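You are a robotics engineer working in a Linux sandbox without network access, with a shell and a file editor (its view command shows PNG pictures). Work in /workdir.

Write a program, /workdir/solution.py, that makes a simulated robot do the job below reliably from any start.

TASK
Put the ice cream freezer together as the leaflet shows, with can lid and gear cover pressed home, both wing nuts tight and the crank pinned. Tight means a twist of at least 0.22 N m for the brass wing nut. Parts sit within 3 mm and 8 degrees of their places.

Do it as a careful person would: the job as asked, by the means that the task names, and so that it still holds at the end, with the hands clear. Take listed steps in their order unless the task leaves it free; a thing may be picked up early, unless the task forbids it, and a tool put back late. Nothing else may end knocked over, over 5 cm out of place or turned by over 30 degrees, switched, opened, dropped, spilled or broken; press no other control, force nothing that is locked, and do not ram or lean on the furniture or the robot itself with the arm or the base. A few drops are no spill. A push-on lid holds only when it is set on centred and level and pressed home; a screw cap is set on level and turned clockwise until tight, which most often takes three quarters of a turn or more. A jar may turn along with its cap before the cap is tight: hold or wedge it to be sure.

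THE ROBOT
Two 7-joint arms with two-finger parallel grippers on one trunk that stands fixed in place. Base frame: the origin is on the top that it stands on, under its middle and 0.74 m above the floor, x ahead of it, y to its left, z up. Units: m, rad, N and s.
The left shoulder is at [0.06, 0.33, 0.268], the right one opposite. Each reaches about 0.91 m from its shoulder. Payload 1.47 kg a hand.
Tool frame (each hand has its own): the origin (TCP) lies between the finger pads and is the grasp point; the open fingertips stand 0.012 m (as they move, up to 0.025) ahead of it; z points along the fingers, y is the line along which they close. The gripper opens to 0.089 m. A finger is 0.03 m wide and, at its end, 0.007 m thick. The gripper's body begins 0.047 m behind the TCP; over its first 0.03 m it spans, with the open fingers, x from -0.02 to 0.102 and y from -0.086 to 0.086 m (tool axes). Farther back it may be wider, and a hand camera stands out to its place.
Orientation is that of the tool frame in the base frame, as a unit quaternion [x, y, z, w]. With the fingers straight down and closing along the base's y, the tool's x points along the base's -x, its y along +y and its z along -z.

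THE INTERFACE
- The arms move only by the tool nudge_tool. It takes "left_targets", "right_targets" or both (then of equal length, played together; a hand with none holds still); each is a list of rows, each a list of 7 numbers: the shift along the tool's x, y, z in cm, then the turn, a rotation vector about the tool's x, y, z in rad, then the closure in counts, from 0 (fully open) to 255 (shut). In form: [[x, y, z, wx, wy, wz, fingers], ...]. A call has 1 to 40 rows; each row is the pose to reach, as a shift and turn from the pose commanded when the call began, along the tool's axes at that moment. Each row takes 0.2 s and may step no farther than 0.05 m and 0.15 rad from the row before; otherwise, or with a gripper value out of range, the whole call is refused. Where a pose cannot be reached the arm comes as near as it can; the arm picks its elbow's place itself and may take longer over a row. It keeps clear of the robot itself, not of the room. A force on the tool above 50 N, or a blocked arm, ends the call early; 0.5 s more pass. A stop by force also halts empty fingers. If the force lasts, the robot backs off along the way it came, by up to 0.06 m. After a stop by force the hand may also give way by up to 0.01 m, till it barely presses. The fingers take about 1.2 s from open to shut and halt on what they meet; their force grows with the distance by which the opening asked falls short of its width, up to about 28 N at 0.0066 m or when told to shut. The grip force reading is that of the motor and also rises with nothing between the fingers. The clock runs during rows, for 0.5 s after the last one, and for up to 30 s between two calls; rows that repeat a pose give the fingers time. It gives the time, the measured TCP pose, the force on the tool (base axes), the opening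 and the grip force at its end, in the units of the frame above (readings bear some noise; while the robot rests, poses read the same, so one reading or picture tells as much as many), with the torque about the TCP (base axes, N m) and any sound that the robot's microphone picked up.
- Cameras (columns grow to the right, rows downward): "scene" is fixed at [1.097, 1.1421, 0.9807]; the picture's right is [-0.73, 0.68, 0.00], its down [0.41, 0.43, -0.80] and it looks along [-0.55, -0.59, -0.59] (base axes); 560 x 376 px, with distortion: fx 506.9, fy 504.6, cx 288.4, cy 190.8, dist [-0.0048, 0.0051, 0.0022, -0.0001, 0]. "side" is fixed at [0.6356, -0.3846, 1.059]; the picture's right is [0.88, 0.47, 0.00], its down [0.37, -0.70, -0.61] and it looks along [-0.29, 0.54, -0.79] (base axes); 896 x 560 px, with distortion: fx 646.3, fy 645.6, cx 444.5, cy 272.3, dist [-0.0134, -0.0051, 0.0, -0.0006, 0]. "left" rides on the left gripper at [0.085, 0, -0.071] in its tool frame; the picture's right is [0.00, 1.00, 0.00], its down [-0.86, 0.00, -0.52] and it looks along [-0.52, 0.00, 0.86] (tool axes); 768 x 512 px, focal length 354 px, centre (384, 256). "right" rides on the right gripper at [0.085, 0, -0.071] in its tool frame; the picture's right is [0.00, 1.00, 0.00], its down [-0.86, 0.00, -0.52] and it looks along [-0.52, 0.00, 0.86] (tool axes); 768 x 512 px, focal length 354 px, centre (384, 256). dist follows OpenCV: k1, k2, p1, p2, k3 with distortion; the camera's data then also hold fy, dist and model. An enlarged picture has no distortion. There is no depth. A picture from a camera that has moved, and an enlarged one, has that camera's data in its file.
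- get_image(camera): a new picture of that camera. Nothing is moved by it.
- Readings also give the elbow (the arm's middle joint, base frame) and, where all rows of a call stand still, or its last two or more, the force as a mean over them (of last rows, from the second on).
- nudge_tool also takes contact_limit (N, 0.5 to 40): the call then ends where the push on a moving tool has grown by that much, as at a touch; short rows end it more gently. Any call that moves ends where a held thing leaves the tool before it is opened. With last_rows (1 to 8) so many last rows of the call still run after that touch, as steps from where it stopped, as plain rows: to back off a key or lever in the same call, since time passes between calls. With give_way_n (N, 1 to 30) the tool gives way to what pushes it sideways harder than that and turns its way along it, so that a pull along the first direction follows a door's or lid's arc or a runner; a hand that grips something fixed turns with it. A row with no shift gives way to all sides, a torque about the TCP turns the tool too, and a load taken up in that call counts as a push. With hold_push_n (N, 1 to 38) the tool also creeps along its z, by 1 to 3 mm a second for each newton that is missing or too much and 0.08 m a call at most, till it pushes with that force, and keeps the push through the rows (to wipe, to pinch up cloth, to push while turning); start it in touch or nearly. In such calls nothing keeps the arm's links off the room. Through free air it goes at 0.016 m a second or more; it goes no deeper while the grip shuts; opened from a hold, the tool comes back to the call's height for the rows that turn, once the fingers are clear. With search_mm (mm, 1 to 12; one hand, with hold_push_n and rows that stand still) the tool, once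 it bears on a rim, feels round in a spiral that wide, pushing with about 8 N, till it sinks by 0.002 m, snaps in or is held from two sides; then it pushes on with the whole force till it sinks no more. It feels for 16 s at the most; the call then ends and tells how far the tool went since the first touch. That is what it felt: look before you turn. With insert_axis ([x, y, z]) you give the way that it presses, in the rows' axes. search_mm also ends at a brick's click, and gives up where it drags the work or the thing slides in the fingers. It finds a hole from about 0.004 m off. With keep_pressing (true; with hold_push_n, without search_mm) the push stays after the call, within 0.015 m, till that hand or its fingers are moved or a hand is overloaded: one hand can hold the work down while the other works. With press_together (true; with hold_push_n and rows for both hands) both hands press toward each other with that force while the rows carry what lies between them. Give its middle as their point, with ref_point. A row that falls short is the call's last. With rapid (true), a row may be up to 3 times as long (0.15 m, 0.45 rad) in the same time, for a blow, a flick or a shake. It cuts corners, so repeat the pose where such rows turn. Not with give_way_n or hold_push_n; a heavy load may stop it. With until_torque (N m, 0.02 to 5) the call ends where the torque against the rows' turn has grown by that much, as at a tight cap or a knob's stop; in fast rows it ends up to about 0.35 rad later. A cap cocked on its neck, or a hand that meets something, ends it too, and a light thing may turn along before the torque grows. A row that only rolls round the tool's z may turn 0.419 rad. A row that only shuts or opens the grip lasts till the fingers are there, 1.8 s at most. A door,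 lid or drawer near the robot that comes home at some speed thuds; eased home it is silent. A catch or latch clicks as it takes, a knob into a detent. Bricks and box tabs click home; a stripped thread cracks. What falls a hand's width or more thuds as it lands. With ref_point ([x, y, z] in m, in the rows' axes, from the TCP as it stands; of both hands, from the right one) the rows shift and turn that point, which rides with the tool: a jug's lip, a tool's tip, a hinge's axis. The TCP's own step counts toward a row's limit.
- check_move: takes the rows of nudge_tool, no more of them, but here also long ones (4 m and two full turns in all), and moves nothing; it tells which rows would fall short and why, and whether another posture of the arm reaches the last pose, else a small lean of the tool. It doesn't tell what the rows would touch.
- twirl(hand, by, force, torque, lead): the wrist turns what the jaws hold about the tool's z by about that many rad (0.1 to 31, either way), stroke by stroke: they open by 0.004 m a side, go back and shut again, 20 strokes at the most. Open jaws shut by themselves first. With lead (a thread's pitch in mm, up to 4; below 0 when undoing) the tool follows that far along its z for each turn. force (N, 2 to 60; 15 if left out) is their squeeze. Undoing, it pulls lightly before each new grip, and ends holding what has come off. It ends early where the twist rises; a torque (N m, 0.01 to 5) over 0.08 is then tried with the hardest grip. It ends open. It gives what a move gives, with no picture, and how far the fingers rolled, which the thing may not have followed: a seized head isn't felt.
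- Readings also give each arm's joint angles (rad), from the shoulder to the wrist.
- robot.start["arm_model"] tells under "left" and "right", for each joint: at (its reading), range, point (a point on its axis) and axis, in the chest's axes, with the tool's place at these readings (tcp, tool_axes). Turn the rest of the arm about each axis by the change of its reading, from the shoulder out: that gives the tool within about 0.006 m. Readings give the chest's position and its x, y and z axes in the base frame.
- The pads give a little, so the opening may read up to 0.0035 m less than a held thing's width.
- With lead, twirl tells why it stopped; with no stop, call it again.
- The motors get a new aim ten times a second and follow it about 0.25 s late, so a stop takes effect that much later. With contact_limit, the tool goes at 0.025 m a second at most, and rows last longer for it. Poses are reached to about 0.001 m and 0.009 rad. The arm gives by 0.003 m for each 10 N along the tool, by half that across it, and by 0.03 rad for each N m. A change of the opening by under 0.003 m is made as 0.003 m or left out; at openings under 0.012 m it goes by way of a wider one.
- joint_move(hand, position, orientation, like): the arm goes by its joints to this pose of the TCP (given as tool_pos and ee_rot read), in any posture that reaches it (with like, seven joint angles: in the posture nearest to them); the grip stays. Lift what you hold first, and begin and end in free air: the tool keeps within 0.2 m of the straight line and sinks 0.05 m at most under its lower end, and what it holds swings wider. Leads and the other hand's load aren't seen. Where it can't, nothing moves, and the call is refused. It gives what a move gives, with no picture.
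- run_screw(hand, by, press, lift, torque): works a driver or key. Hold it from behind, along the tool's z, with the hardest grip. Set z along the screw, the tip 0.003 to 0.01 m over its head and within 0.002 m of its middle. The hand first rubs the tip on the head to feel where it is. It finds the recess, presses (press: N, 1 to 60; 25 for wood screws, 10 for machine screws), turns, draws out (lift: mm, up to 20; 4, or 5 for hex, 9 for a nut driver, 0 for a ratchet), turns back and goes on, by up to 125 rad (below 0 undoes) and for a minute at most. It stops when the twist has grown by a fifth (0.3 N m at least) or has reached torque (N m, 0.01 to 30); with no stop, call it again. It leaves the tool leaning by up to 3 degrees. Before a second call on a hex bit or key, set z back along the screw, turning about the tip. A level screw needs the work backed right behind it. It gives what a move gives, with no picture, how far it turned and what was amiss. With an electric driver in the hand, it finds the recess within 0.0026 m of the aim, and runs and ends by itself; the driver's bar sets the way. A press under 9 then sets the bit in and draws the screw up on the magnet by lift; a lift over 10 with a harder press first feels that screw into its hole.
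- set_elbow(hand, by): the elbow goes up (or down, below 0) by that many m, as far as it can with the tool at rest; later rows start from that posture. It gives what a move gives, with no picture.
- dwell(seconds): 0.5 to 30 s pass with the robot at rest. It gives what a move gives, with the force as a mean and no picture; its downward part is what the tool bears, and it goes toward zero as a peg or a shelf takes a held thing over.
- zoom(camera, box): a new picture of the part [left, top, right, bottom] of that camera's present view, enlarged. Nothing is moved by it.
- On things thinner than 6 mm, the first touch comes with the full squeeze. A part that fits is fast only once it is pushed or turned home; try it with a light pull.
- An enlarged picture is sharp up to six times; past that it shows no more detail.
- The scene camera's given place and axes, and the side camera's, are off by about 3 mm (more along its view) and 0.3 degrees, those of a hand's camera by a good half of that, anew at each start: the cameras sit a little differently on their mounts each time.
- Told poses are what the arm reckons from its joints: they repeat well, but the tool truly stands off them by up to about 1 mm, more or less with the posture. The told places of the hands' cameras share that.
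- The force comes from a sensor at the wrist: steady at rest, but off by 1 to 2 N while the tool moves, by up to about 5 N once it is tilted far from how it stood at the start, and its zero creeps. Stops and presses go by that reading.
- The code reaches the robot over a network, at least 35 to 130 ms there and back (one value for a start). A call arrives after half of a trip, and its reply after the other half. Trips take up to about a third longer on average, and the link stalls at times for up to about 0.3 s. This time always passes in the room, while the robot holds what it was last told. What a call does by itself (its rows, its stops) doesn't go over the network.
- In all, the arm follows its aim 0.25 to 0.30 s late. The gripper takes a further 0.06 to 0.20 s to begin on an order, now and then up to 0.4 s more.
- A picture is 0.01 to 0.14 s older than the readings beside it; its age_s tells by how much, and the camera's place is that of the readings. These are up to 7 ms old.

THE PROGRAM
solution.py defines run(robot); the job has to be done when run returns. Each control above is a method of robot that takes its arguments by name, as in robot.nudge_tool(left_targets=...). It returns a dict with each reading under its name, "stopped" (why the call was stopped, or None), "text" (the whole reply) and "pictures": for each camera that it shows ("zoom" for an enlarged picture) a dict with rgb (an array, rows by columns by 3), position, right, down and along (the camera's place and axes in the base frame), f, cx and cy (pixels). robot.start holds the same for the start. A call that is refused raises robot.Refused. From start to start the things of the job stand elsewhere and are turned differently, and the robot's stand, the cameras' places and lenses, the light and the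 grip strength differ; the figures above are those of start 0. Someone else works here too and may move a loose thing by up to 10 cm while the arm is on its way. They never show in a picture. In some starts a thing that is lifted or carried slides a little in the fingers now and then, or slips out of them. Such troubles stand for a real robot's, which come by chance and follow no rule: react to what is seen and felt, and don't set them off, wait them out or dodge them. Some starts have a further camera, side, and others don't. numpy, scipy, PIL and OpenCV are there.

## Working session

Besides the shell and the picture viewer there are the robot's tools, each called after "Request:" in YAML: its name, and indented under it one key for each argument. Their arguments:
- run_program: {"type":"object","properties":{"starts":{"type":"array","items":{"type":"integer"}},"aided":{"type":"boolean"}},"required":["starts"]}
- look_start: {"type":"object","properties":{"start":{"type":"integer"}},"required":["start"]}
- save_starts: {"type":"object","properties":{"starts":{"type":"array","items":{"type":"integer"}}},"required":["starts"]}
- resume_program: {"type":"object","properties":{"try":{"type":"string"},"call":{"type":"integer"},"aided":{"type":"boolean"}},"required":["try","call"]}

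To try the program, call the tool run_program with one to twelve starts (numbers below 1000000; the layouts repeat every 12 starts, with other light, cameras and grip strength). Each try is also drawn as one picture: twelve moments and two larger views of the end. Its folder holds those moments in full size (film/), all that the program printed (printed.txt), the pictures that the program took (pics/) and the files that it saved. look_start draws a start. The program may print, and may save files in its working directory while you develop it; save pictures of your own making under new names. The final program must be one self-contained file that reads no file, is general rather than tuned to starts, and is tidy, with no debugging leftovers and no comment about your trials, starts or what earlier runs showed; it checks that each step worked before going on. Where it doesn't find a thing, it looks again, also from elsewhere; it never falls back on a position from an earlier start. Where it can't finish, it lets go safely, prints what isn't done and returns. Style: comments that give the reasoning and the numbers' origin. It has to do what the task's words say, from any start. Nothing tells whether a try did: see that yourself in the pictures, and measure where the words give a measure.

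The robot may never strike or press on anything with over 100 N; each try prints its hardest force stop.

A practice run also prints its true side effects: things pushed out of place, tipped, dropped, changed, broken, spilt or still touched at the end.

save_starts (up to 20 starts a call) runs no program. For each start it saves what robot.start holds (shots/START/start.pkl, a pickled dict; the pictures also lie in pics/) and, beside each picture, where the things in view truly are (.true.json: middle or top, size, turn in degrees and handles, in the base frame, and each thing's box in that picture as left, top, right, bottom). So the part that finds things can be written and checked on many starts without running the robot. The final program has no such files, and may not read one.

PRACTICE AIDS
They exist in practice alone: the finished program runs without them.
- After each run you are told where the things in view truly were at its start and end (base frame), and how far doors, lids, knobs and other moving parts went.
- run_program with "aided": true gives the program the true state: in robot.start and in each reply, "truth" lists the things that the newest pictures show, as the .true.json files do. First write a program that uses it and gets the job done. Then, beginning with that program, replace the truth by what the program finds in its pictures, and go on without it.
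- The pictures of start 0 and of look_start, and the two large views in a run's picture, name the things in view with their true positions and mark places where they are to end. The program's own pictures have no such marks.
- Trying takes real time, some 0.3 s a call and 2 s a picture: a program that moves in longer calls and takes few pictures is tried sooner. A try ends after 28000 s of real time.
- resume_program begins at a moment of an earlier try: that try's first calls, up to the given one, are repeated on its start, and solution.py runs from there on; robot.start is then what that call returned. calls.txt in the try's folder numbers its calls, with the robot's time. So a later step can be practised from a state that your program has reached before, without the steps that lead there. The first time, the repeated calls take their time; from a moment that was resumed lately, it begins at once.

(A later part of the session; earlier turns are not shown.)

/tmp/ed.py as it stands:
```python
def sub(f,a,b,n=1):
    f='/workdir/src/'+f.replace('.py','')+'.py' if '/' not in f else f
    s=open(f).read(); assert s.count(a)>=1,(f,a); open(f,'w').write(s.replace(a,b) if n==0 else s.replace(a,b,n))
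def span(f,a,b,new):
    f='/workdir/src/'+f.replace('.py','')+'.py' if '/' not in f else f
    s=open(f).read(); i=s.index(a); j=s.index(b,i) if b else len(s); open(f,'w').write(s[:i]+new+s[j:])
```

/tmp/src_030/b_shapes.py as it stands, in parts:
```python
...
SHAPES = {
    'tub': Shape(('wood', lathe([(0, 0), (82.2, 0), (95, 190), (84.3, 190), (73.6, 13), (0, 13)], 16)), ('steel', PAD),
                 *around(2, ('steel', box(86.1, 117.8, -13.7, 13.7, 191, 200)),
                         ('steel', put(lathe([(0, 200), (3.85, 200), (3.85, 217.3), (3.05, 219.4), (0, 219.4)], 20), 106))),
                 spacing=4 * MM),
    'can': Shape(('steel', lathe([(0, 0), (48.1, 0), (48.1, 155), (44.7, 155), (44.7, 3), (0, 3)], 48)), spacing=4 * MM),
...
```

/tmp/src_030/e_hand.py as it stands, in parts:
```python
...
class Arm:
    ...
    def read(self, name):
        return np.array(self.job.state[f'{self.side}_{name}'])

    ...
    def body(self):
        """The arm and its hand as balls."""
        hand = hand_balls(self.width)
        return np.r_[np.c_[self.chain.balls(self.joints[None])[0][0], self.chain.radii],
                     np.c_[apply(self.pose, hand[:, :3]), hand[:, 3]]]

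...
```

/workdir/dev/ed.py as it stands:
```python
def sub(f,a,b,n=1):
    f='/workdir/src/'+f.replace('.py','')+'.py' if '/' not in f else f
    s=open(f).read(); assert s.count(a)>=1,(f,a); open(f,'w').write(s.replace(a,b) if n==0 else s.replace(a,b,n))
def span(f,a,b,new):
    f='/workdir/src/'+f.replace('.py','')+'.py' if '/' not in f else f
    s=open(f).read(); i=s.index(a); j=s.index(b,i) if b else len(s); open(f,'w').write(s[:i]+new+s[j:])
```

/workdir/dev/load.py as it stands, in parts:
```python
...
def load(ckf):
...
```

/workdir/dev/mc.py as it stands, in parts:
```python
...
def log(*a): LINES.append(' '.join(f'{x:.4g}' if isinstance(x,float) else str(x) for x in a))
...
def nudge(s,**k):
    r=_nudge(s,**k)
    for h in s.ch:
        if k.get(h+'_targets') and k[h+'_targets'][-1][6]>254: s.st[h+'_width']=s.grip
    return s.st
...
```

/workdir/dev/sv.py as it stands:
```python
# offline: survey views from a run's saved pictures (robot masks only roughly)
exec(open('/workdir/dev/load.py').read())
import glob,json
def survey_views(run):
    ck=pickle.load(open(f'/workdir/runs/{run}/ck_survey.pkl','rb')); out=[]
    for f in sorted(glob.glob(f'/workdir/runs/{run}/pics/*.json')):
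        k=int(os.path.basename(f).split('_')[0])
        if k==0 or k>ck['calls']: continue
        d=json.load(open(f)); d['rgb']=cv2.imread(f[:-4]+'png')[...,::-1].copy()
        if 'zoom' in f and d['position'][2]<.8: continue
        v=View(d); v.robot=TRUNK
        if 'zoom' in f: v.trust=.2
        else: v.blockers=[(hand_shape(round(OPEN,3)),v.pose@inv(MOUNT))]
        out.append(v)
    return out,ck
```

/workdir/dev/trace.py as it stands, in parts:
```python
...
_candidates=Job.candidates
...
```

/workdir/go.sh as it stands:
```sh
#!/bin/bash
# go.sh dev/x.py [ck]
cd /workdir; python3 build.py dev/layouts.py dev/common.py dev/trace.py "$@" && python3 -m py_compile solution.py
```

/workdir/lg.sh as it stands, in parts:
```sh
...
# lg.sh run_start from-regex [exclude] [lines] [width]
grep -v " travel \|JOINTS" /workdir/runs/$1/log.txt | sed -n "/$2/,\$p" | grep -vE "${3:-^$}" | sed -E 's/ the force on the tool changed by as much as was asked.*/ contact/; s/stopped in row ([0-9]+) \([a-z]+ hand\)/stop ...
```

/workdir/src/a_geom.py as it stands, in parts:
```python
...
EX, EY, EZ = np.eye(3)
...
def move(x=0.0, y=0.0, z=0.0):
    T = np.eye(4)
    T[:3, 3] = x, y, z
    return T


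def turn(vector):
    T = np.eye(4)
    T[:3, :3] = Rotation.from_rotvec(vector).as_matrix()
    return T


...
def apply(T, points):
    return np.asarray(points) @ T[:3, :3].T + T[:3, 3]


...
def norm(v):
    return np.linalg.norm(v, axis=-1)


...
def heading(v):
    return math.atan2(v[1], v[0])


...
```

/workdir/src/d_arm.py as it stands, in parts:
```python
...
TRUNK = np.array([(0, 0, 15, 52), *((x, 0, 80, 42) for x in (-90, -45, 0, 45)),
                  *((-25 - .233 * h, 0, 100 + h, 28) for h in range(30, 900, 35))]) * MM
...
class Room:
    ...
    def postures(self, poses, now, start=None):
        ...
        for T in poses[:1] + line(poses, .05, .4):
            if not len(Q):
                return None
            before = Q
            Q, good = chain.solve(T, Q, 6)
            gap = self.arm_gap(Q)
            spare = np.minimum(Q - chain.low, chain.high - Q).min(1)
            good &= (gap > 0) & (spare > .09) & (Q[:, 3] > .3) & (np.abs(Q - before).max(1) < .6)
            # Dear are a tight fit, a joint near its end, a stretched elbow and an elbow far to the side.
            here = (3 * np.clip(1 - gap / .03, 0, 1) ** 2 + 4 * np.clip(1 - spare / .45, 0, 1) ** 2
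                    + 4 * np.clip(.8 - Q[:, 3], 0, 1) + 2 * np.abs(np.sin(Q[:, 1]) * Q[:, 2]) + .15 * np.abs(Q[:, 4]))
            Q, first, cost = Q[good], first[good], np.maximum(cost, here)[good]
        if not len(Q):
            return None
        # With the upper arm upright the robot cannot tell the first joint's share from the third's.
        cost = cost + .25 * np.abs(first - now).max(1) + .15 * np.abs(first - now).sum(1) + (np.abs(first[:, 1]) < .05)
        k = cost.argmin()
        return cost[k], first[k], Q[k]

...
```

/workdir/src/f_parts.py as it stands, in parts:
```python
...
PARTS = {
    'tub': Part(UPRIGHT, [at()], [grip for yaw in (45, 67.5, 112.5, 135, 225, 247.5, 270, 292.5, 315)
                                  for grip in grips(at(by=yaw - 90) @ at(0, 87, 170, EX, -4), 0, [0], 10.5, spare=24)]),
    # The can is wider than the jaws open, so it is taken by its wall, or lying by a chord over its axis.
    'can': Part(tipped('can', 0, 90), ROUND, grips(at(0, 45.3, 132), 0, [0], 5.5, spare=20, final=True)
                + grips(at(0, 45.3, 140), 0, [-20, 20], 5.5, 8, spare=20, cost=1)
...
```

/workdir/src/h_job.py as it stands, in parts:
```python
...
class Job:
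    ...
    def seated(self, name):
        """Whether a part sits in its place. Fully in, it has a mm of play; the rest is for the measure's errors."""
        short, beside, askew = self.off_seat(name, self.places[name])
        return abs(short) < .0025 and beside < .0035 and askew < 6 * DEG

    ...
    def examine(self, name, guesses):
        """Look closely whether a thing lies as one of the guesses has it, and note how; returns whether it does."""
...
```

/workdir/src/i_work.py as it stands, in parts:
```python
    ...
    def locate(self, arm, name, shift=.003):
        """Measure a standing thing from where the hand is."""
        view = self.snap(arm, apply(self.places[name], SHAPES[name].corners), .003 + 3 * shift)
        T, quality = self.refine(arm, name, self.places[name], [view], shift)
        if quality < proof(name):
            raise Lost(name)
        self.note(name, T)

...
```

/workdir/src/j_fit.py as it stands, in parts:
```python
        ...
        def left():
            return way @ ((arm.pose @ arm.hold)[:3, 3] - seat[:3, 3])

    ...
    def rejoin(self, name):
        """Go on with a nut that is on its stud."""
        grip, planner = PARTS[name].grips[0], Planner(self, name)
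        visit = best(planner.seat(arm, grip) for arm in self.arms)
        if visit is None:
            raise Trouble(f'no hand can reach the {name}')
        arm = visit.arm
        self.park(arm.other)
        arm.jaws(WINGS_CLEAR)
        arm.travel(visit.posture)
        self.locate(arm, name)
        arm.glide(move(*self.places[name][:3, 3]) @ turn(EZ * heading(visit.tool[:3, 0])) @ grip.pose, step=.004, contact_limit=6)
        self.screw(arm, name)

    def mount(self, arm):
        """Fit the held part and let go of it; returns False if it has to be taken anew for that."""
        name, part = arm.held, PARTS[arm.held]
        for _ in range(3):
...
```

View /tmp/m.png

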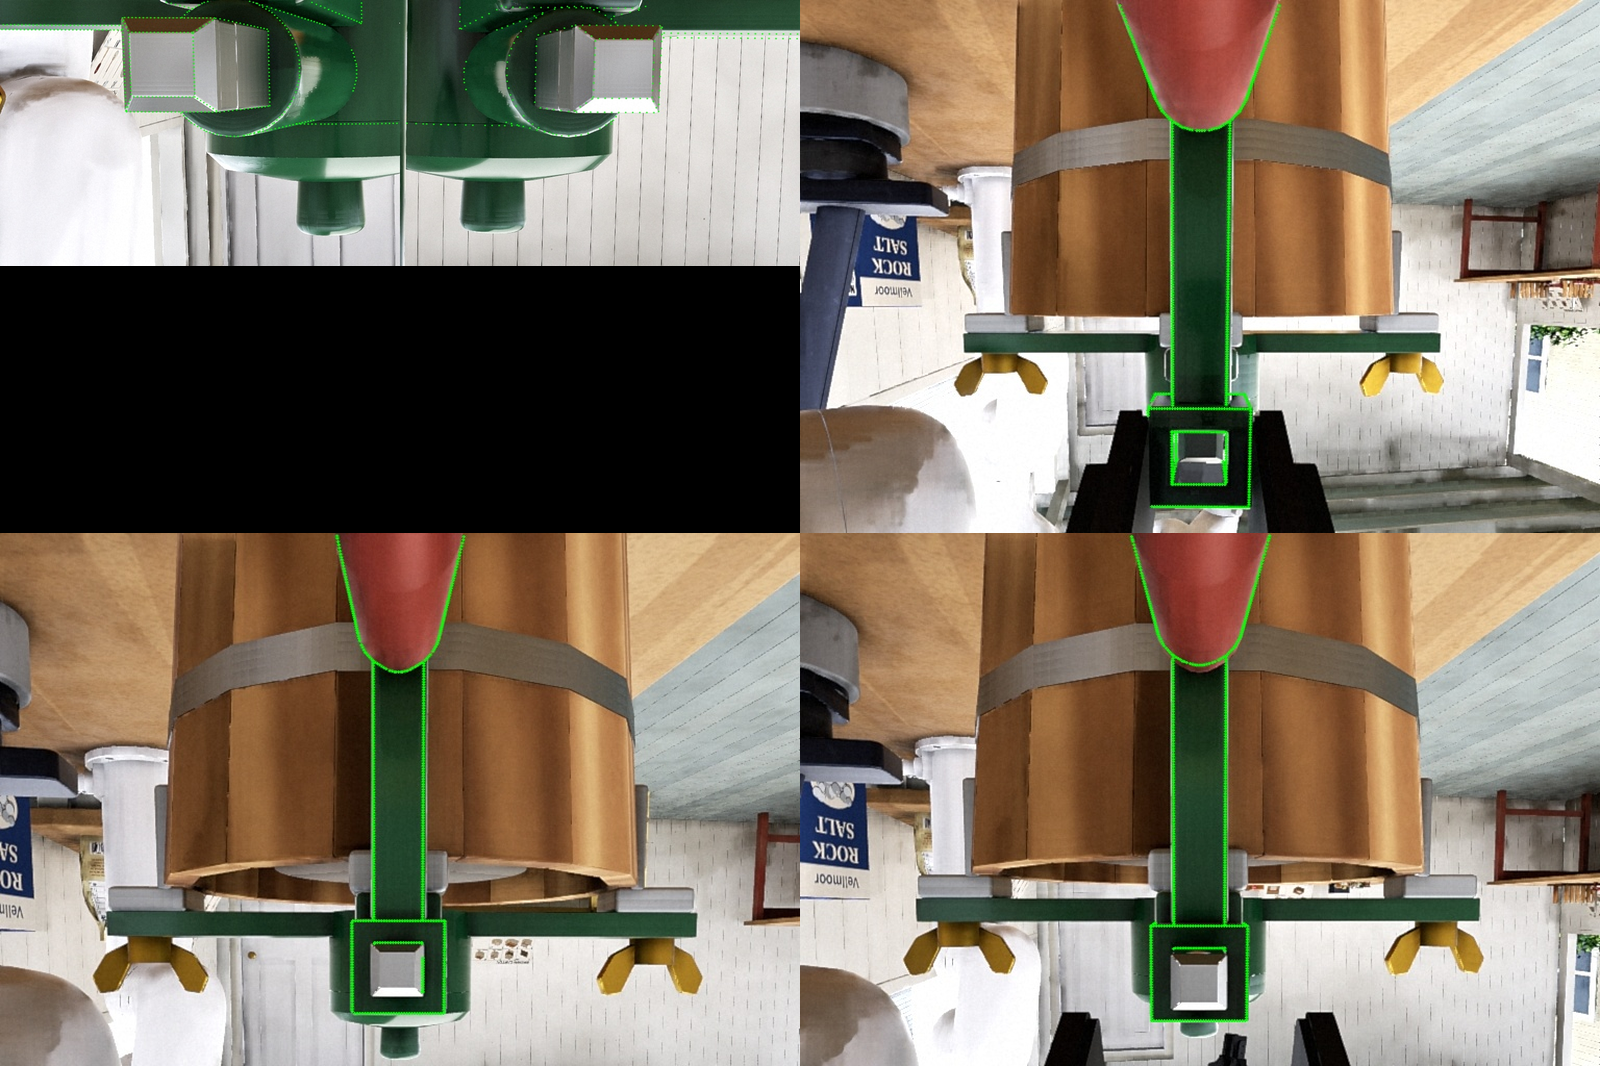

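```bash
cd /workdir && python3 - <<'E'
exec(open('/tmp/ed.py').read())
sub('j_fit','''        self.locate(arm, name)
        return self.seated(name)

    def install''','''        self.locate(arm, name)
        if not self.seated(name):           # one picture tells depth poorly, so two more come before it is taken off again
            for thing in (PARTS[name].base, name):
                self.examine(thing, [self.places[thing]])
        return self.seated(name)

    def install''')
sub('d_arm','''            # Dear are a tight fit, a joint near its end, a stretched elbow and an elbow far to the side.''','''            # Dear are a tight fit, a joint near its end, and an elbow that is stretched, folded or far to the side.''')
sub('d_arm','''                    + 4 * np.clip(.8 - Q[:, 3], 0, 1) + 2 * np.abs(np.sin(Q[:, 1]) * Q[:, 2]) + .15 * np.abs(Q[:, 4]))''','''                    + 4 * np.clip(.8 - Q[:, 3], 0, 1) + 15 * np.clip(Q[:, 3] - 2.7, 0, 1)
                    + 2 * np.abs(np.sin(Q[:, 1]) * Q[:, 2]) + .15 * np.abs(Q[:, 4]))''')
E
cat >> dev/trace.py <<'E'
_search_all=Job.take_stock
def take_stock(self):
    _search_all(self); log('WALL',self.wall[0][0].round(2),round(self.wall[0][1],3),'leaflet' in self.places and (apply(self.places['leaflet'],SHAPES['leaflet'].middle)*1e3).round())
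Job.take_stock=take_stock
E
./go.sh; cat > /tmp/t3.py <<'E'
exec(open('/workdir/dev/sv.py').read())
sh=SHAPES['leaflet']
for f in sorted(glob.glob('/workdir/runs/034_*'))+['x/031_start43','x/031_start46']:
    run=f.split('/')[-1]; views,ck=survey_views(run); P=ck['job']['places']
    job=load(run+'/ck_survey'); job.places={n:P[n] for n in('tub','can')}; job.places['tub']=move(*P['tub'][:3,3])@turn(EZ*heading(job.ahead))
    st=job.state; job.state=ck['start']; lb,rb=job.left.body(),job.right.body(); job.state=st
    for k,v in enumerate(views):
        if v.trust<1: v.robot=np.r_[TRUNK,lb,rb]
        elif k<len(views)-2: v.robot=np.r_[TRUNK,lb[:len(job.left.chain.link)][job.left.chain.link<5] if norm(v.eye-ck['start']['left_tool_pos'])<.15 else lb]
        else: v.robot=np.r_[TRUNK,job.left.body()[:len(job.left.chain.link)][job.left.chain.link<3]]
    t=time.process_time(); c=_candidates(job,'leaflet',views)
    say(run,(apply(P['leaflet'],sh.middle)*1e3).round(),[(apply(T,sh.middle)*1e3).round()[:2].tolist() for T in c],'%.1fs'%(time.process_time()-t))
E
python3 /tmp/t3.py; timeout 450 python3 dev/mc.py plain nut_1,nut_2 0 1 2 9
```

```text
034_start48 [-43. 624. 133.] [[-43.0, 622.0], [-74.0, 438.0], [-28.0, 795.0]] 2.1s
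034_start49 [-124.  597.  133.] [[-129.0, 596.0]] 1.5s
034_start50 [-44. 668. 132.] [[-48.0, 669.0], [-108.0, 536.0], [3.0, 812.0]] 2.0s
034_start51 [-62. 633. 134.] [[-59.0, 633.0], [-66.0, 792.0]] 1.9s
034_start52 [-85. 626. 133.] [[-86.0, 626.0]] 2.5s
034_start53 [-90. 610. 133.] [[-91.0, 609.0], [-80.0, 765.0]] 2.0s
034_start54 [323. 539. 133.] [[323.0, 537.0], [324.0, 895.0]] 1.6s
034_start55 [-12. 698. 133.] [[-15.0, 696.0], [9.0, 853.0]] 1.3s
034_start56 [-73. 618. 134.] [[-70.0, 622.0]] 2.0s
034_start57 [-125.  476.  133.] [[359.0, 659.0], [261.0, 562.0], [-130.0, 479.0]] 2.4s
031_start43 [-14. 695. 133.] [[-13.0, 697.0], [-4.0, 844.0]] 1.9s
031_start46 [-104.  589.  135.] [[-97.0, 585.0], [-86.0, 738.0]] 1.9s
0 nut 1 FAIL  l19 l20 l8 r19 r3 l3 r20 395s {'fingers miss the nut 1': 24}
```

```bash
cd /workdir && sed -i "s/k\[h+'_targets'\]\[-1\]\[6\]>254/s.st[h+'_width']<s.grip-.003/" dev/mc.py && (timeout 280 python3 dev/mc.py plain nut_1,nut_2 0 1 2 & timeout 280 python3 dev/mc.py plain nut_1,nut_2 4 6 9; wait)
```

```text
4 nut 1 ok  l19 r0 12s 
0 nut 1 ok  l19 l0 14s 
4 nut 2 ok  l3 l0 7s 
0 nut 2 ok  l3 l0 6s 
1 nut 1 ok  l16 r3 l0 59s 
1 nut 2 ok  l3 l0 8s 
6 nut 1 ok  r16 l19 r0 79s 
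6 nut 2 ok  l3 r0 8s 
2 nut 1 ok  l16 r3 r0 57s 
2 nut 2 ok  l19 r0 14s {'PRINT FAKE: row not reached right [ 0.962  0.964  0.277  0.364 -0.235  1.824 -0.526]': 1}
9 nut 1 ok  l16 r3 r0 61s {'PRINT FAKE: row not reached right [ 1.005  0.966  0.245  0.358 -0.209  1.825 -0.792]': 1}
9 nut 2 ok  r3 l0 8s 
```

Request:
run_program:
  starts: [58,59,60,61,62,63,64,65,66,69]

```text
start 58: the program ran to its end; ended at 1230 s after 730 calls; force stops 0; side effects: none; picture: runs/036_start58/film.png
truly, at the start (base frame, m): ice cream tub middle [0.27, 0.251, 0.11], turned 90.0 degrees; cream can middle [0.153, 0.036, 0.078], turned 16.0 degrees; ice cream dasher middle [0.341, 0.009, 0.032], turned -109.0 degrees; gear frame middle [0.265, 0.463, 0.016], turned 90.0 degrees; bevel gear middle [0.204, 0.619, 0.013], turned -176.0 degrees; freezer crank middle [0.337, 0.496, 0.013], turned 95.0 degrees; crank pin middle [0.335, 0.642, 0.02], turned 142.0 degrees; cream can lid middle [0.19, -0.153, 0.014], turned -92.0 degrees; brass wing nut middle [0.429, 0.464, 0.009], turned 95.0 degrees; brass wing nut middle [0.435, 0.297, 0.009], turned 26.0 degrees; gear cover middle [0.076, 0.532, 0.018], turned 148.0 degrees; leaflet middle [-0.1, 0.588, 0.133], turned 86.0 degrees
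truly, at the end (base frame, m): ice cream tub middle [0.287, 0.218, 0.11], turned 89.0 degrees; cream can middle [0.288, 0.217, 0.102], turned 13.0 degrees; ice cream dasher middle [0.288, 0.217, 0.131], turned 44.0 degrees; gear frame middle [0.288, 0.27, 0.216], turned 89.0 degrees; bevel gear middle [0.287, 0.217, 0.223], turned 123.0 degrees; freezer crank middle [0.289, 0.354, 0.18], turned 89.0 degrees; crank pin middle [0.289, 0.343, 0.225], turned 110.0 degrees; cream can lid middle [0.288, 0.217, 0.184], turned -32.0 degrees; brass wing nut middle [0.393, 0.215, 0.222], turned -172.0 degrees; brass wing nut middle [0.181, 0.219, 0.222], turned -14.0 degrees; gear cover middle [0.287, 0.217, 0.244], turned 118.0 degrees; pin block middle [0.382, 0.57, 0.014], turned 90.0 degrees
the can is not where it was; trying again
the freezer is put together

start 59: the program ran to its end; ended at 1330 s after 791 calls; force stops 0; side effects: none; picture: runs/036_start59/film.png
truly, at the start (base frame, m): ice cream tub middle [0.263, 0.248, 0.11], turned 86.0 degrees; cream can middle [0.267, 0.063, 0.078], turned 92.0 degrees; ice cream dasher middle [0.449, 0.109, 0.032], turned -86.0 degrees; gear frame middle [0.265, 0.463, 0.016], turned 90.0 degrees; bevel gear middle [0.131, 0.592, 0.013], turned -73.0 degrees; freezer crank middle [0.392, 0.475, 0.013], turned 79.0 degrees; crank pin middle [0.354, 0.674, 0.02], turned 173.0 degrees; cream can lid middle [0.289, -0.128, 0.014], turned -85.0 degrees; brass wing nut middle [0.068, 0.148, 0.009], turned 140.0 degrees; brass wing nut middle [0.457, 0.379, 0.009], turned -41.0 degrees; gear cover middle [0.282, 0.705, 0.018], turned 84.0 degrees; pin block middle [0.382, 0.57, 0.014], turned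 90.0 degrees
truly, at the end (base frame, m): ice cream tub middle [0.281, 0.229, 0.11], turned 98.0 degrees; cream can middle [0.28, 0.228, 0.102], turned 100.0 degrees; ice cream dasher middle [0.281, 0.228, 0.131], turned 51.0 degrees; gear frame middle [0.274, 0.28, 0.216], turned 98.0 degrees; bevel gear middle [0.282, 0.228, 0.223], turned -149.0 degrees; freezer crank middle [0.262, 0.364, 0.18], turned 98.0 degrees; crank pin middle [0.264, 0.352, 0.225], turned 73.0 degrees; cream can lid middle [0.28, 0.228, 0.184], turned -49.0 degrees; brass wing nut middle [0.386, 0.242, 0.222], turned -67.0 degrees; brass wing nut middle [0.176, 0.213, 0.222], turned -18.0 degrees; gear cover middle [0.281, 0.227, 0.244], turned 0.0 degrees; pin block middle [0.382, 0.57, 0.014], turned 90.0 degrees
the crank is not where it was; trying again
the pin is not where it was; trying again
the freezer is put together

start 60: the program ran to its end; ended at 1217 s after 719 calls; force stops 0; side effects: none; picture: runs/036_start60/film.png
truly, at the start (base frame, m): ice cream tub middle [0.242, 0.261, 0.11], turned 90.0 degrees; cream can middle [0.042, 0.171, 0.078], turned 103.0 degrees; ice cream dasher middle [0.411, 0.138, 0.032], turned -89.0 degrees; gear frame middle [0.265, 0.463, 0.016], turned 90.0 degrees; bevel gear middle [0.39, 0.649, 0.013], turned -170.0 degrees; freezer crank middle [0.381, 0.489, 0.013], turned 78.0 degrees; crank pin middle [0.186, 0.603, 0.02], turned 10.0 degrees; cream can lid middle [0.333, -0.172, 0.014], turned 166.0 degrees; brass wing nut middle [0.321, 0.106, 0.009], turned -39.0 degrees; brass wing nut middle [0.48, 0.41, 0.009], turned -79.0 degrees; gear cover middle [0.186, 0.696, 0.018], turned 83.0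 degrees; pin block middle [0.382, 0.57, 0.014], turned 90.0 degrees
truly, at the end (base frame, m): ice cream tub middle [0.275, 0.244, 0.11], turned 104.0 degrees; cream can middle [0.276, 0.243, 0.102], turned 176.0 degrees; ice cream dasher middle [0.276, 0.243, 0.131], turned 58.0 degrees; gear frame middle [0.263, 0.294, 0.216], turned 104.0 degrees; bevel gear middle [0.276, 0.243, 0.223], turned 81.0 degrees; freezer crank middle [0.242, 0.376, 0.18], turned 104.0 degrees; crank pin middle [0.245, 0.366, 0.225], turned -7.0 degrees; cream can lid middle [0.276, 0.243, 0.184], turned -151.0 degrees; brass wing nut middle [0.173, 0.217, 0.222], turned -87.0 degrees; brass wing nut middle [0.378, 0.268, 0.222], turned 170.0 degrees; gear cover middle [0.276, 0.243, 0.244], turned -30.0 degrees; pin block middle [0.382, 0.57, 0.014], turned 90.0 degrees
the freezer is put together

start 61: the program ran to its end; ended at 1317 s after 758 calls; force stops 0; side effects: none; picture: runs/036_start61/film.png
truly, at the start (base frame, m): ice cream tub middle [0.251, 0.315, 0.11], turned 90.0 degrees; cream can middle [0.201, 0.135, 0.078], turned 95.0 degrees; ice cream dasher middle [0.348, 0.043, 0.032], turned -110.0 degrees; gear frame middle [0.215, 0.513, 0.016], turned 90.0 degrees; bevel gear middle [0.09, 0.683, 0.013], turned 26.0 degrees; freezer crank middle [0.383, 0.546, 0.013], turned 100.0 degrees; crank pin middle [0.175, 0.675, 0.02], turned -75.0 degrees; cream can lid middle [0.038, 0.156, 0.014], turned 78.0 degrees; brass wing nut middle [0.411, 0.23, 0.009], turned -115.0 degrees; brass wing nut middle [0.414, 0.444, 0.009], turned -165.0 degrees; gear cover middle [0.401, 0.724, 0.018], turned 91.0 degrees; leaflet middle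 [-0.121, 0.594, 0.133], turned 86.0 degrees; pin block middle [0.332, 0.62, 0.014], turned 90.0 degrees
truly, at the end (base frame, m): ice cream tub middle [0.284, 0.295, 0.11], turned 120.0 degrees; cream can middle [0.286, 0.293, 0.102], turned 155.0 degrees; ice cream dasher middle [0.286, 0.293, 0.131], turned 75.0 degrees; gear frame middle [0.259, 0.34, 0.216], turned 120.0 degrees; bevel gear middle [0.286, 0.294, 0.223], turned -68.0 degrees; freezer crank middle [0.216, 0.413, 0.18], turned 120.0 degrees; crank pin middle [0.222, 0.404, 0.225], turned -105.0 degrees; cream can lid middle [0.286, 0.293, 0.184], turned 112.0 degrees; brass wing nut middle [0.193, 0.24, 0.222], turned 12.0 degrees; brass wing nut middle [0.377, 0.346, 0.222], turned -138.0 degrees; gear cover middle [0.285, 0.294, 0.244], turned 33.0 degrees; pin block middle [0.332, 0.62, 0.014], turned 90.0 degrees
the nut 1 is not where it was; trying again
the freezer is put together

start 62: the program ran to its end; ended at 1778 s after 1100 calls; force stops 0; side effects: none; picture: runs/036_start62/film.png
truly, at the start (base frame, m): ice cream tub middle [0.282, 0.266, 0.11], turned 91.0 degrees; cream can middle [0.205, 0.083, 0.078], turned -49.0 degrees; ice cream dasher middle [0.363, 0.015, 0.032], turned -92.0 degrees; gear frame middle [0.265, 0.463, 0.016], turned 90.0 degrees; bevel gear middle [0.453, 0.343, 0.013], turned -68.0 degrees; freezer crank middle [0.392, 0.508, 0.013], turned 97.0 degrees; crank pin middle [0.149, 0.633, 0.02], turned -37.0 degrees; cream can lid middle [0.214, -0.168, 0.014], turned 123.0 degrees; brass wing nut middle [0.428, 0.131, 0.009], turned -88.0 degrees; brass wing nut middle [0.487, 0.192, 0.009], turned 137.0 degrees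; gear cover middle [0.399, 0.644, 0.018], turned -179.0 degrees; pin block middle [0.382, 0.57, 0.014], turned 90.0 degrees
truly, at the end (base frame, m): ice cream tub middle [0.306, 0.238, 0.11], turned 91.0 degrees; cream can middle [0.307, 0.235, 0.102], turned -17.0 degrees; ice cream dasher middle [0.307, 0.235, 0.131], turned 69.0 degrees; gear frame middle [0.305, 0.289, 0.216], turned 91.0 degrees; bevel gear middle [0.306, 0.235, 0.223], turned -102.0 degrees; freezer crank middle [0.304, 0.374, 0.18], turned 90.0 degrees; crank pin middle [0.305, 0.362, 0.225], turned -66.0 degrees; cream can lid middle [0.307, 0.235, 0.184], turned 144.0 degrees; brass wing nut middle [0.2, 0.235, 0.222], turned 78.0 degrees; brass wing nut middle [0.412, 0.238, 0.222], turned -158.0 degrees; gear cover middle [0.306, 0.236, 0.244], turned 122.0 degrees; pin block middle [0.382, 0.57, 0.014], turned 90.0 degrees; leaflet middle [-0.041, 0.667, 0.133], turned 71.0 degrees
the dasher is not where it was; trying again
the frame has swung in the fingers; trying again
the frame has swung in the fingers; trying again
the frame has swung in the fingers; trying again
the frame has swung in the fingers; trying again
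the frame has swung in the fingers; trying again
the frame has swung in the fingers; trying again
the frame has swung in the fingers; trying again
the frame has swung in the fingers; trying again
the frame does not go home; trying again
the frame has swung in the fingers; trying again
the frame has swung in the fingers; trying again
the frame has swung in the fingers; trying again
the frame does not go home; trying again
the frame has swung in the fingers; trying again
the frame has swung in the fingers; trying again
the frame has swung in the fingers; trying again
the frame has swung in the fingers; trying again
the frame does not go home; trying again
the frame does not go home; trying again
the frame has swung in the fingers; trying again
the frame has swung in the fingers; trying again
the frame has swung in the fingers; trying again
the frame has swung in the fingers; trying again
the nut 1 is not where it was; trying again
the nut 2 is not where it was; trying again
the gear is not where it was; trying again
the freezer is put together

start 63: the program ran to its end; ended at 1487 s after 893 calls; force stops 0; side effects: none; picture: runs/036_start63/film.png
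truly, at the start (base frame, m): ice cream tub middle [0.275, 0.259, 0.11], turned 86.0 degrees; cream can middle [0.239, 0.057, 0.078], turned 87.0 degrees; ice cream dasher middle [0.353, -0.011, 0.032], turned -98.0 degrees; gear frame middle [0.265, 0.463, 0.016], turned 90.0 degrees; bevel gear middle [0.105, 0.596, 0.013], turned -121.0 degrees; freezer crank middle [0.344, 0.477, 0.013], turned 105.0 degrees; crank pin middle [0.165, 0.572, 0.02], turned -59.0 degrees; cream can lid middle [0.213, -0.093, 0.014], turned -77.0 degrees; brass wing nut middle [0.461, 0.126, 0.009], turned 89.0 degrees; brass wing nut middle [0.458, 0.293, 0.009], turned -94.0 degrees; gear cover middle [0.219, 0.668, 0.018], turned -160.0 degrees; pin block middle [0.382, 0.57, 0.014], turned 90.0 degrees
truly, at the end (base frame, m): ice cream tub middle [0.299, 0.247, 0.11], turned 61.0 degrees; cream can middle [0.298, 0.246, 0.102], turned 61.0 degrees; ice cream dasher middle [0.299, 0.247, 0.131], turned 48.0 degrees; gear frame middle [0.325, 0.292, 0.216], turned 61.0 degrees; bevel gear middle [0.299, 0.246, 0.223], turned 149.0 degrees; freezer crank middle [0.366, 0.366, 0.18], turned 61.0 degrees; crank pin middle [0.36, 0.356, 0.225], turned -52.0 degrees; cream can lid middle [0.298, 0.246, 0.184], turned -73.0 degrees; brass wing nut middle [0.205, 0.297, 0.222], turned 33.0 degrees; brass wing nut middle [0.391, 0.194, 0.222], turned -137.0 degrees; gear cover middle [0.299, 0.246, 0.244], turned 112.0 degrees; pin block middle [0.382, 0.57, 0.014], turned 90.0 degrees
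the nut 2 is not where it was; trying again
the nut 2 is not where it was; trying again
the crank is not where it was; trying again
the pin is not where it was; trying again
the pin lies otherwise than was thought; trying again
the freezer is put together

start 64: the program ran to its end; ended at 1172 s after 706 calls; force stops 0; side effects: none; picture: runs/036_start64/film.png
truly, at the start (base frame, m): ice cream tub middle [0.25, 0.247, 0.11], turned 87.0 degrees; cream can middle [0.052, 0.118, 0.078], turned 180.0 degrees; ice cream dasher middle [0.358, 0.017, 0.032], turned -92.0 degrees; gear frame middle [0.265, 0.463, 0.016], turned 90.0 degrees; bevel gear middle [0.085, 0.567, 0.013], turned -111.0 degrees; freezer crank middle [0.33, 0.496, 0.013], turned 81.0 degrees; crank pin middle [0.265, 0.645, 0.02], turned -178.0 degrees; cream can lid middle [0.24, -0.113, 0.014], turned -13.0 degrees; brass wing nut middle [0.426, 0.227, 0.009], turned 82.0 degrees; brass wing nut middle [0.463, 0.36, 0.009], turned -44.0 degrees; gear cover middle [0.46, 0.479, 0.018], turned 141.0 degrees; pin block middle [0.382, 0.57, 0.014], turned 90.0 degrees
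truly, at the end (base frame, m): ice cream tub middle [0.266, 0.211, 0.11], turned 99.0 degrees; cream can middle [0.267, 0.21, 0.102], turned 158.0 degrees; ice cream dasher middle [0.267, 0.21, 0.131], turned 53.0 degrees; gear frame middle [0.259, 0.262, 0.216], turned 99.0 degrees; bevel gear middle [0.267, 0.21, 0.223], turned 138.0 degrees; freezer crank middle [0.247, 0.346, 0.18], turned 99.0 degrees; crank pin middle [0.248, 0.335, 0.225], turned 132.0 degrees; cream can lid middle [0.267, 0.21, 0.184], turned 31.0 degrees; brass wing nut middle [0.371, 0.226, 0.222], turned -7.0 degrees; brass wing nut middle [0.162, 0.194, 0.222], turned 142.0 degrees; gear cover middle [0.267, 0.21, 0.244], turned 90.0 degrees; pin block middle [0.382, 0.57, 0.014], turned 90.0 degrees
the freezer is put together

start 65: the program ran to its end; ended at 1225 s after 709 calls; force stops 0; side effects: none; picture: runs/036_start65/film.png
truly, at the start (base frame, m): ice cream tub middle [0.269, 0.263, 0.11], turned 88.0 degrees; cream can middle [0.16, 0.041, 0.078], turned 87.0 degrees; ice cream dasher middle [0.343, -0.035, 0.032], turned -95.0 degrees; gear frame middle [0.262, 0.461, 0.016], turned 90.0 degrees; bevel gear middle [0.107, 0.63, 0.013], turned 72.0 degrees; freezer crank middle [0.343, 0.492, 0.013], turned 99.0 degrees; crank pin middle [0.167, 0.585, 0.02], turned 32.0 degrees; cream can lid middle [0.15, -0.105, 0.014], turned -108.0 degrees; brass wing nut middle [0.442, 0.353, 0.009], turned -74.0 degrees; brass wing nut middle [0.355, 0.651, 0.009], turned 135.0 degrees; gear cover middle [0.235, 0.611, 0.018], turned 106.0 degrees; leaflet middle [-0.088, 0.607, 0.133], turned 86.0 degrees
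truly, at the end (base frame, m): ice cream tub middle [0.273, 0.226, 0.11], turned 100.0 degrees; cream can middle [0.274, 0.224, 0.102], turned 68.0 degrees; ice cream dasher middle [0.274, 0.225, 0.131], turned 56.0 degrees; gear frame middle [0.264, 0.277, 0.216], turned 100.0 degrees; bevel gear middle [0.273, 0.224, 0.223], turned -37.0 degrees; freezer crank middle [0.249, 0.36, 0.18], turned 100.0 degrees; crank pin middle [0.251, 0.349, 0.225], turned 13.0 degrees; cream can lid middle [0.274, 0.224, 0.184], turned -67.0 degrees; brass wing nut middle [0.169, 0.205, 0.222], turned -38.0 degrees; brass wing nut middle [0.377, 0.243, 0.222], turned 178.0 degrees; gear cover middle [0.273, 0.224, 0.244], turned 26.0 degrees; pin block middle [0.382, 0.57, 0.014], turned 90.0 degrees
the freezer is put together

start 66: the program ran to its end; ended at 672 s after 438 calls; force stops 0; side effects: ic nut1 on the floor; picture: runs/036_start66/film.png
truly, at the start (base frame, m): ice cream tub middle [0.388, 0.039, 0.11], turned 40.0 degrees; cream can middle [0.134, 0.143, 0.078], turned 47.0 degrees; ice cream dasher middle [0.282, -0.201, 0.032], turned -130.0 degrees; gear frame middle [0.485, 0.259, 0.016], turned 40.0 degrees; bevel gear middle [0.701, 0.127, 0.013], turned 118.0 degrees; freezer crank middle [0.587, 0.242, 0.013], turned 64.0 degrees; crank pin middle [0.672, 0.308, 0.02], turned -136.0 degrees; brass wing nut middle [0.483, -0.105, 0.009], turned -97.0 degrees; brass wing nut middle [0.422, -0.185, 0.009], turned -52.0 degrees; gear cover middle [0.629, 0.382, 0.018], turned 4.0 degrees; leaflet middle [0.322, 0.54, 0.133], turned 45.0 degrees
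truly, at the end (base frame, m): ice cream tub middle [0.397, 0.074, 0.11], turned 41.0 degrees; cream can middle [0.397, 0.073, 0.102], turned -4.0 degrees; ice cream dasher middle [0.397, 0.074, 0.131], turned 176.0 degrees; gear frame middle [0.437, 0.108, 0.216], turned 40.0 degrees; bevel gear middle [0.701, 0.127, 0.013], turned 118.0 degrees; freezer crank middle [0.587, 0.242, 0.013], turned 64.0 degrees; crank pin middle [0.672, 0.308, 0.02], turned -136.0 degrees; cream can lid middle [0.397, 0.073, 0.184], turned -87.0 degrees; brass wing nut middle [0.483, -0.105, 0.009], turned -97.0 degrees; brass wing nut middle [0.463, -0.12, -0.732], turned -165.0 degrees; gear cover middle [0.629, 0.382, 0.018], turned 4.0 degrees; leaflet middle [0.322, 0.54, 0.133], turned 45.0 degrees
the can is not where it was; trying again
the dasher is not where it was; trying again
the frame is not where it was; trying again
the nut 1 is not where it was; trying again
the nut 1 is not to be seen; trying again
the nut 1 is not to be seen; trying again
the nut 1 is not to be seen; trying again
the nut 1 cannot be fitted; not fitted: nut 1, nut 2, gear, cover, crank, pin

start 69: the program ran to its end; ended at 1587 s after 887 calls; force stops 0; side effects: none; picture: runs/036_start69/film.png
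truly, at the start (base frame, m): ice cream tub middle [0.467, 0.173, 0.11], turned 48.0 degrees; cream can middle [0.238, 0.233, 0.078], turned 130.0 degrees; ice cream dasher middle [0.339, -0.077, 0.032], turned -132.0 degrees; gear frame middle [0.585, 0.352, 0.016], turned 45.0 degrees; bevel gear middle [0.76, 0.518, 0.013], turned 117.0 degrees; freezer crank middle [0.688, 0.286, 0.013], turned 49.0 degrees; crank pin middle [0.67, 0.446, 0.02], turned 57.0 degrees; cream can lid middle [0.219, 0.045, 0.014], turned 127.0 degrees; brass wing nut middle [0.529, 0.006, 0.009], turned -175.0 degrees; brass wing nut middle [0.473, -0.067, 0.009], turned 118.0 degrees; gear cover middle [0.634, 0.589, 0.018], turned 0.0 degrees; leaflet middle [0.363, 0.657, 0.133], turned 45.0 degrees
truly, at the end (base frame, m): ice cream tub middle [0.467, 0.173, 0.11], turned 48.0 degrees; cream can middle [0.467, 0.173, 0.102], turned 173.0 degrees; ice cream dasher middle [0.466, 0.173, 0.131], turned 95.0 degrees; gear frame middle [0.502, 0.212, 0.216], turned 48.0 degrees; bevel gear middle [0.466, 0.173, 0.223], turned 100.0 degrees; freezer crank middle [0.559, 0.275, 0.18], turned 48.0 degrees; crank pin middle [0.552, 0.266, 0.225], turned 14.0 degrees; cream can lid middle [0.467, 0.173, 0.184], turned 78.0 degrees; brass wing nut middle [0.388, 0.244, 0.222], turned -87.0 degrees; brass wing nut middle [0.544, 0.101, 0.222], turned -173.0 degrees; gear cover middle [0.466, 0.173, 0.244], turned -41.0 degrees; leaflet middle [0.363, 0.657, 0.133], turned 45.0 degrees
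the can is not where it was; trying again
the right arm was stopped on its way: stopped (right hand): the held thing left the tool; the commanded pose is now the measured one; trying again
the dasher is not where it was; trying again
the lid is not where it was; trying again
the nut 1 is not where it was; trying again
the freezer is put together
```

```bash
cd /workdir; f() { sed -E 's/ +/ /g; s/M \[[^]]*\]//; s/ the force on the tool changed by as much as was asked.*/ contact/; s/\[ /[/g' | cut -c1-${1:-150}; }; sed -n '/INSTALL nut 1/,$p' runs/036_start66/log.txt | f | head -32; echo; echo ==== 62; sed -n '/INSTALL frame/,/INSTALL nut 1/p' runs/036_start62/log.txt | grep -v " travel \|JOINTS" | f 125 | awk '/rate/{n++; if(n>2){last=$0; next}} !/rate/{if(n>2) print "  ...",last; n=0} {print}' | head -70
```

```text
#### INSTALL nut 1
PLAN nut 1 cost 10.4 left grip 3 stop [423. -186. 0.] 7.2s
304 t=505.2 jaws l [432. 104.1 308.4] F [-0.2 -0.9 0.4]  w=59.2 
305 t=509.5 travel l [413.9 -191.9 213.5] F [0. -0.9 0.1]  w=59.2 
306 t=511.4 travel l [414.3 -192.8 94.3] F [0. -1. 0.3]  w=59.2 
 fit#75 locate nut n=1 q=[0.03] d= [10.05 -7.76 0.08] r= [0. -0.01 -2.58]
 fit#76 locate nut n=1 q=[0.14] d= [11.54 -10.87 1.53] r= [5.97 -4.15 -14.65]
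PRINT the nut 1 is not where it was; trying again
309 t=515.1 travel l [448.3 -161.2 268.1] F [-0.1 -0.7 0.4]  w=59.2 
310 t=516.5 jaws l [448.4 -161.5 267.1] F [-0.4 -0.7 0.5]  w=88.8 
312 t=517.9 travel l [361.5 -186.6 285.6] F [-0.5 -0.6 0.5]  w=88.8 
 detect nut 1 2 (0,) [] 0.3s
314 t=520.8 travel l [423.5 -248.2 285.1] F [-0.4 -0.7 0.1]  w=88.8 
 detect nut 1 3 (0,) [] 0.3s
316 t=522.6 travel l [518.4 -151. 273.6] F [-0.7 -0.1 0.2]  w=88.8 
 detect nut 1 3 (0,) [] 0.3s
318 t=525.4 travel l [448.6 -67. 265. ] F [-0.6 -0.3 0.2]  w=88.8 
 detect nut 1 3 (0,) [] 0.3s
320 t=529.1 travel l [521.2 429. 423.3] F [0. -0.7 0.1]  w=88.8 
321 t=532.8 travel r [421.8 -222.2 269. ] F [-0.5 0.3 -0.5]  w=14.0 
322 t=534.8 jaws r [421.9 -222. 269. ] F [-0.3 0.1 -0.9]  w=88.8 
 detect nut 1 3 (0,) [] 0.4s
324 t=536.8 travel r [350.6 -212.4 282.9] F [-0.2 0.2 -0.2]  w=88.8 
 detect nut 1 3 (0,) [] 0.4s
326 t=539.0 travel r [422.3 -316.4 263.3] F [-0.4 0.8 -0.9]  w=88.8 
 detect nut 1 3 (0,) [] 0.3s
328 t=541.1 travel r [518.6 -222.3 275.2] F [-0.3 0.7 -0.3]  w=88.8 
 detect nut 1 3 (0,) [] 0.4s
330 t=543.7 travel r [448.9 -115.9 283.7] F [-0.3 0. 0.2]  w=88.8 
 detect nut 1 3 (0,) [] 0.4s
340 t=547.4 travel r [457.9 -560.2 456.1] F [-0.4 -0.9 -0.3]  w=88.8 
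341 t=550.2 travel l [519.5 431.7 543.5] F [-0.1 -0.9 0.4]  w=88.8 

==== 62
#### INSTALL frame
PLAN frame cost 7.6 left grip 2 stop False 0.9s
166 t=283.7 jaws l [304.3 231.6 260.1] F [-0.2 -0.2 0.1]  w=29.5 
 fit#47 locate frame n=1 q=[0.75] d= [0.87 -0.05 -0.06] r= [0.16 -0.33 0.28]
172 t=290.7 close_in l [265.8 476.5 74.4] F [0. -0.1 0.4]  w=29.5 
 fit#48 locate frame n=1 q=[0.72] d= [0.04 0. -0.06] r= [0.06 0.05 -0.12]
175 t=294.4 close_in l [266. 464.3 41.1] F [-0.6 -0.3 0.4]  w=29.5 {'contact_limit': 6} 
176 t=295.8 jaws l [265.9 464.3 41.1] F [-0.8 -0.3 0.5]  w=22.1 
177 t=297.4 lift l [265.9 465. 81.6] F [-0.3 0. -3.9]  w=22.1 
 fit#49 rate frame n=1 q=[0.36] d= [-0.25 -0.04 -0.91] r= [0.62 2.29 -0.3 ]
 fit#50 rate frame n=1 q=[0.65] d= [0.79 -0.02 1.18] r= [0.73 5.33 -0.22]
  ...  fit#74 rate frame n=1 q=[0.51] d= [-0.01 0.05 -0. ] r= [0.02 0. 0.04]
PRINT the frame has swung in the fingers; trying again
 fit#75 rate frame n=1 q=[0.25] d= [-0.18 0.07 -0.55] r= [-0.29 -0.49 -0.79]
 fit#76 rate frame n=1 q=[0.29] d= [0.02 0.15 -1.12] r= [0.57 5.84 -0.55]
  ...  fit#98 rate frame n=1 q=[0.43] d= [0.18 0.05 -0.13] r= [0.23 0.09 0.21]
PRINT the frame has swung in the fingers; trying again
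 fit#99 rate frame n=1 q=[0.37] d= [0.09 0.04 0.24] r= [-0.07 -0.2 -0.1 ]
 fit#100 rate frame n=1 q=[0.36] d= [0.21 -0.02 -0.69] r= [-0.1 -0.58 -0.1 ]
  ...  fit#122 rate frame n=1 q=[0.36] d= [0.06 0.04 -0.53] r= [0.24 -0.34 0.18]
201 t=336.9 sight l [300.9 250.7 298.4] F [-0.9 -0.1 -3.5]  w=22.1 
206 t=340.1 sight l [381.1 211.2 298.5] F [-0.7 -0.1 -3.7]  w=22.1 
210 t=343.6 sight l [301. 291.4 298.5] F [-0.8 -0.3 -3.9]  w=22.1 
 fit#123 sight tub n=5 q=[0.5 0.19 0. 0.59 0. ] d= [-0.89 1.67 -0.75] r= [0. 0.08 0.22]
 fit#124 line_up dasher n=5 q=[0. 0. 0.94 0. 0. ] d= [0.13 0.05 -0.03] r= [-0.18 0.41 0.01]
211 t=345.3 insert l [301.8 295.5 283.5] F [-0.7 -0.1 -3.8]  w=22.1 {'contact_limit': 10} 
 fit#125 rate frame n=1 q=[0.42] d= [0.08 0.08 0.02] r= [-0.01 0.03 0.12]
 fit#126 rate frame n=1 q=[0.42] d= [0.13 0.01 0.03] r= [0. 0.05 0.08]
  ...  fit#148 rate frame n=1 q=[0.38] d= [-0.03 0.02 -0.48] r= [0.24 -0.23 0.12]
214 t=349.7 insert l [301.9 294.9 275.1] F [-0.8 -0.3 -3.7]  w=22.1 
215 t=352.6 insert l [301.3 295.6 265.3] F [-0.6 -0.2 -2.6]  w=22.1 {'contact_limit': 5} stopped in row 12 (left hand): conta
216 t=356.8 insert l [301.4 295.8 247.7] F [-0.9 1.3 -1.8]  w=22.1 {'contact_limit': 5} stopped in row 18 (left hand): contac
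217 t=358.1 insert l [301.7 296.6 248. ] F [-0.6 0.9 -1.9]  w=22.1 {'contact_limit': 5} stopped in row 3 (left hand): contact
 fit#149 rate frame n=1 q=[0.1] d= [-0.01 0.35 0.08] r= [1.04 0.78 -1.8 ]
 fit#150 rate frame n=1 q=[0.36] d= [-0.33 0.31 13.05] r= [0.19 -12.83 -1.19]
  ...  fit#158 rate frame n=1 q=[0.5] d= [0.22 0.07 0.07] r= [0.13 -0.09 -0.23]
PRINT the frame has swung in the fingers; trying again
220 t=362.4 recover l [301.5 295. 293.1] F [-0.9 -0.5 -4.2]  w=22.1 {'contact_limit': 15} 
 fit#159 rate frame n=1 q=[0.14] d= [0.1 -0.34 0.71] r= [-1.09 -0.04 1.59]
 fit#160 rate frame n=1 q=[0.4] d= [-0.3 0.06 -6.95] r= [0.19 14.12 -0.89]
  ...  fit#182 rate frame n=1 q=[0.39] d= [0.06 -0.13 1.21] r= [-0.01 1.39 -0.33]
PRINT the frame has swung in the fingers; trying again
 fit#183 rate frame n=1 q=[0.17] d= [0.05 -0.02 -0.42] r= [-0.13 0.31 0.69]
 fit#184 rate frame n=1 q=[0.32] d= [-0.12 0.03 -8.53] r= [2.59 4.42 0.47]
  ...  fit#206 rate frame n=1 q=[0.38] d= [0.1 0.05 -0.19] r= [0.18 -0.26 0.02]
PRINT the frame has swung in the fingers; trying again
 fit#207 rate frame n=1 q=[0.37] d= [0.05 -0.04 0.04] r= [0.24 0.03 0.09]
 fit#208 rate frame n=1 q=[0.35] d= [0.4 0.03 0.14] r= [0.21 0.06 0.14]
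  ...  fit#230 rate frame n=1 q=[0.44] d= [-0.1 -0.03 0.33] r= [-0.13 0.15 0.03]
238 t=389.1 sight l [300. 296.1 301.7] F [-0.8 -0.5 -3.9]  w=22.1 
243 t=391.2 sight l [300. 296.1 301.7] F [-0.7 -0.3 -3.8]  w=22.1 
 fit#231 sight tub n=3 q=[0.67 0.42 0. ] d= [0.03 -0. -0.05] r= [0.02 0. -0.01]
 fit#232 line_up dasher n=3 q=[0. 0. 0.96] d= [0.02 -0.01 -0.16] r= [0.05 -0.06 -0.03]
244 t=392.7 insert l [301.4 298. 287.1] F [-0.7 -0.4 -3.8]  w=22.1 {'contact_limit': 10} 
 fit#233 rate frame n=1 q=[0.4] d= [-0.1 -0.06 0.34] r= [-0.17 0.14 -0.02]
 fit#234 rate frame n=1 q=[0.36] d= [0.29 -0.07 -0.3 ] r= [-0.1 -0.1 -0.63]
  ...  fit#256 rate frame n=1 q=[0.39] d= [0.03 0.04 -0.36] r= [0.21 -0.14 0.04]
247 t=397.3 insert l [301.6 297.7 279. ] F [-0.9 -0.5 -3.9]  w=22.1 
248 t=400.6 insert l [301. 297.3 267.8] F [-0.8 -0.4 -2.4]  w=21.6 {'contact_limit': 5} stopped in row 14 (left hand): contac
249 t=404.9 insert l [300.9 298. 250.2] F [-1.4 0.3 -2.2]  w=21.6 {'contact_limit': 5} stopped in row 18 (left hand): contact
250 t=406.1 insert l [301.3 298.2 250.5] F [-1.3 0.4 -1.5]  w=21.6 {'contact_limit': 5} stopped in row 3 (left hand): contact
 fit#257 rate frame n=1 q=[0.08] d= [0.12 0. -0.04] r= [0.39 -0.12 -0.28]
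 fit#258 rate frame n=1 q=[0.3] d= [-0.48 -0.12 12.39] r= [4.1 -14.37 1.82]
  ...  fit#280 rate frame n=1 q=[0.55] d= [0.09 -0.3 -0.04] r= [-0.26 -0.19 1.3 ]
PRINT the frame has swung in the fingers; trying again
253 t=412.8 recover l [300.6 296.9 294.8] F [-0.5 -0.6 -4. ]  w=21.6 {'contact_limit': 15} 
 fit#281 rate frame n=1 q=[0.16] d= [-0.19 -0.21 -0.53] r= [-0.4 -0.76 1.67]
 fit#282 rate frame n=1 q=[0.34] d= [-0.12 -0.01 -8.48] r= [0.51 12.4 -0.57]
  ...  fit#304 rate frame n=1 q=[0.42] d= [0.07 -0.09 0.19] r= [0.07 0.35 0.02]
PRINT the frame has swung in the fingers; trying again
```

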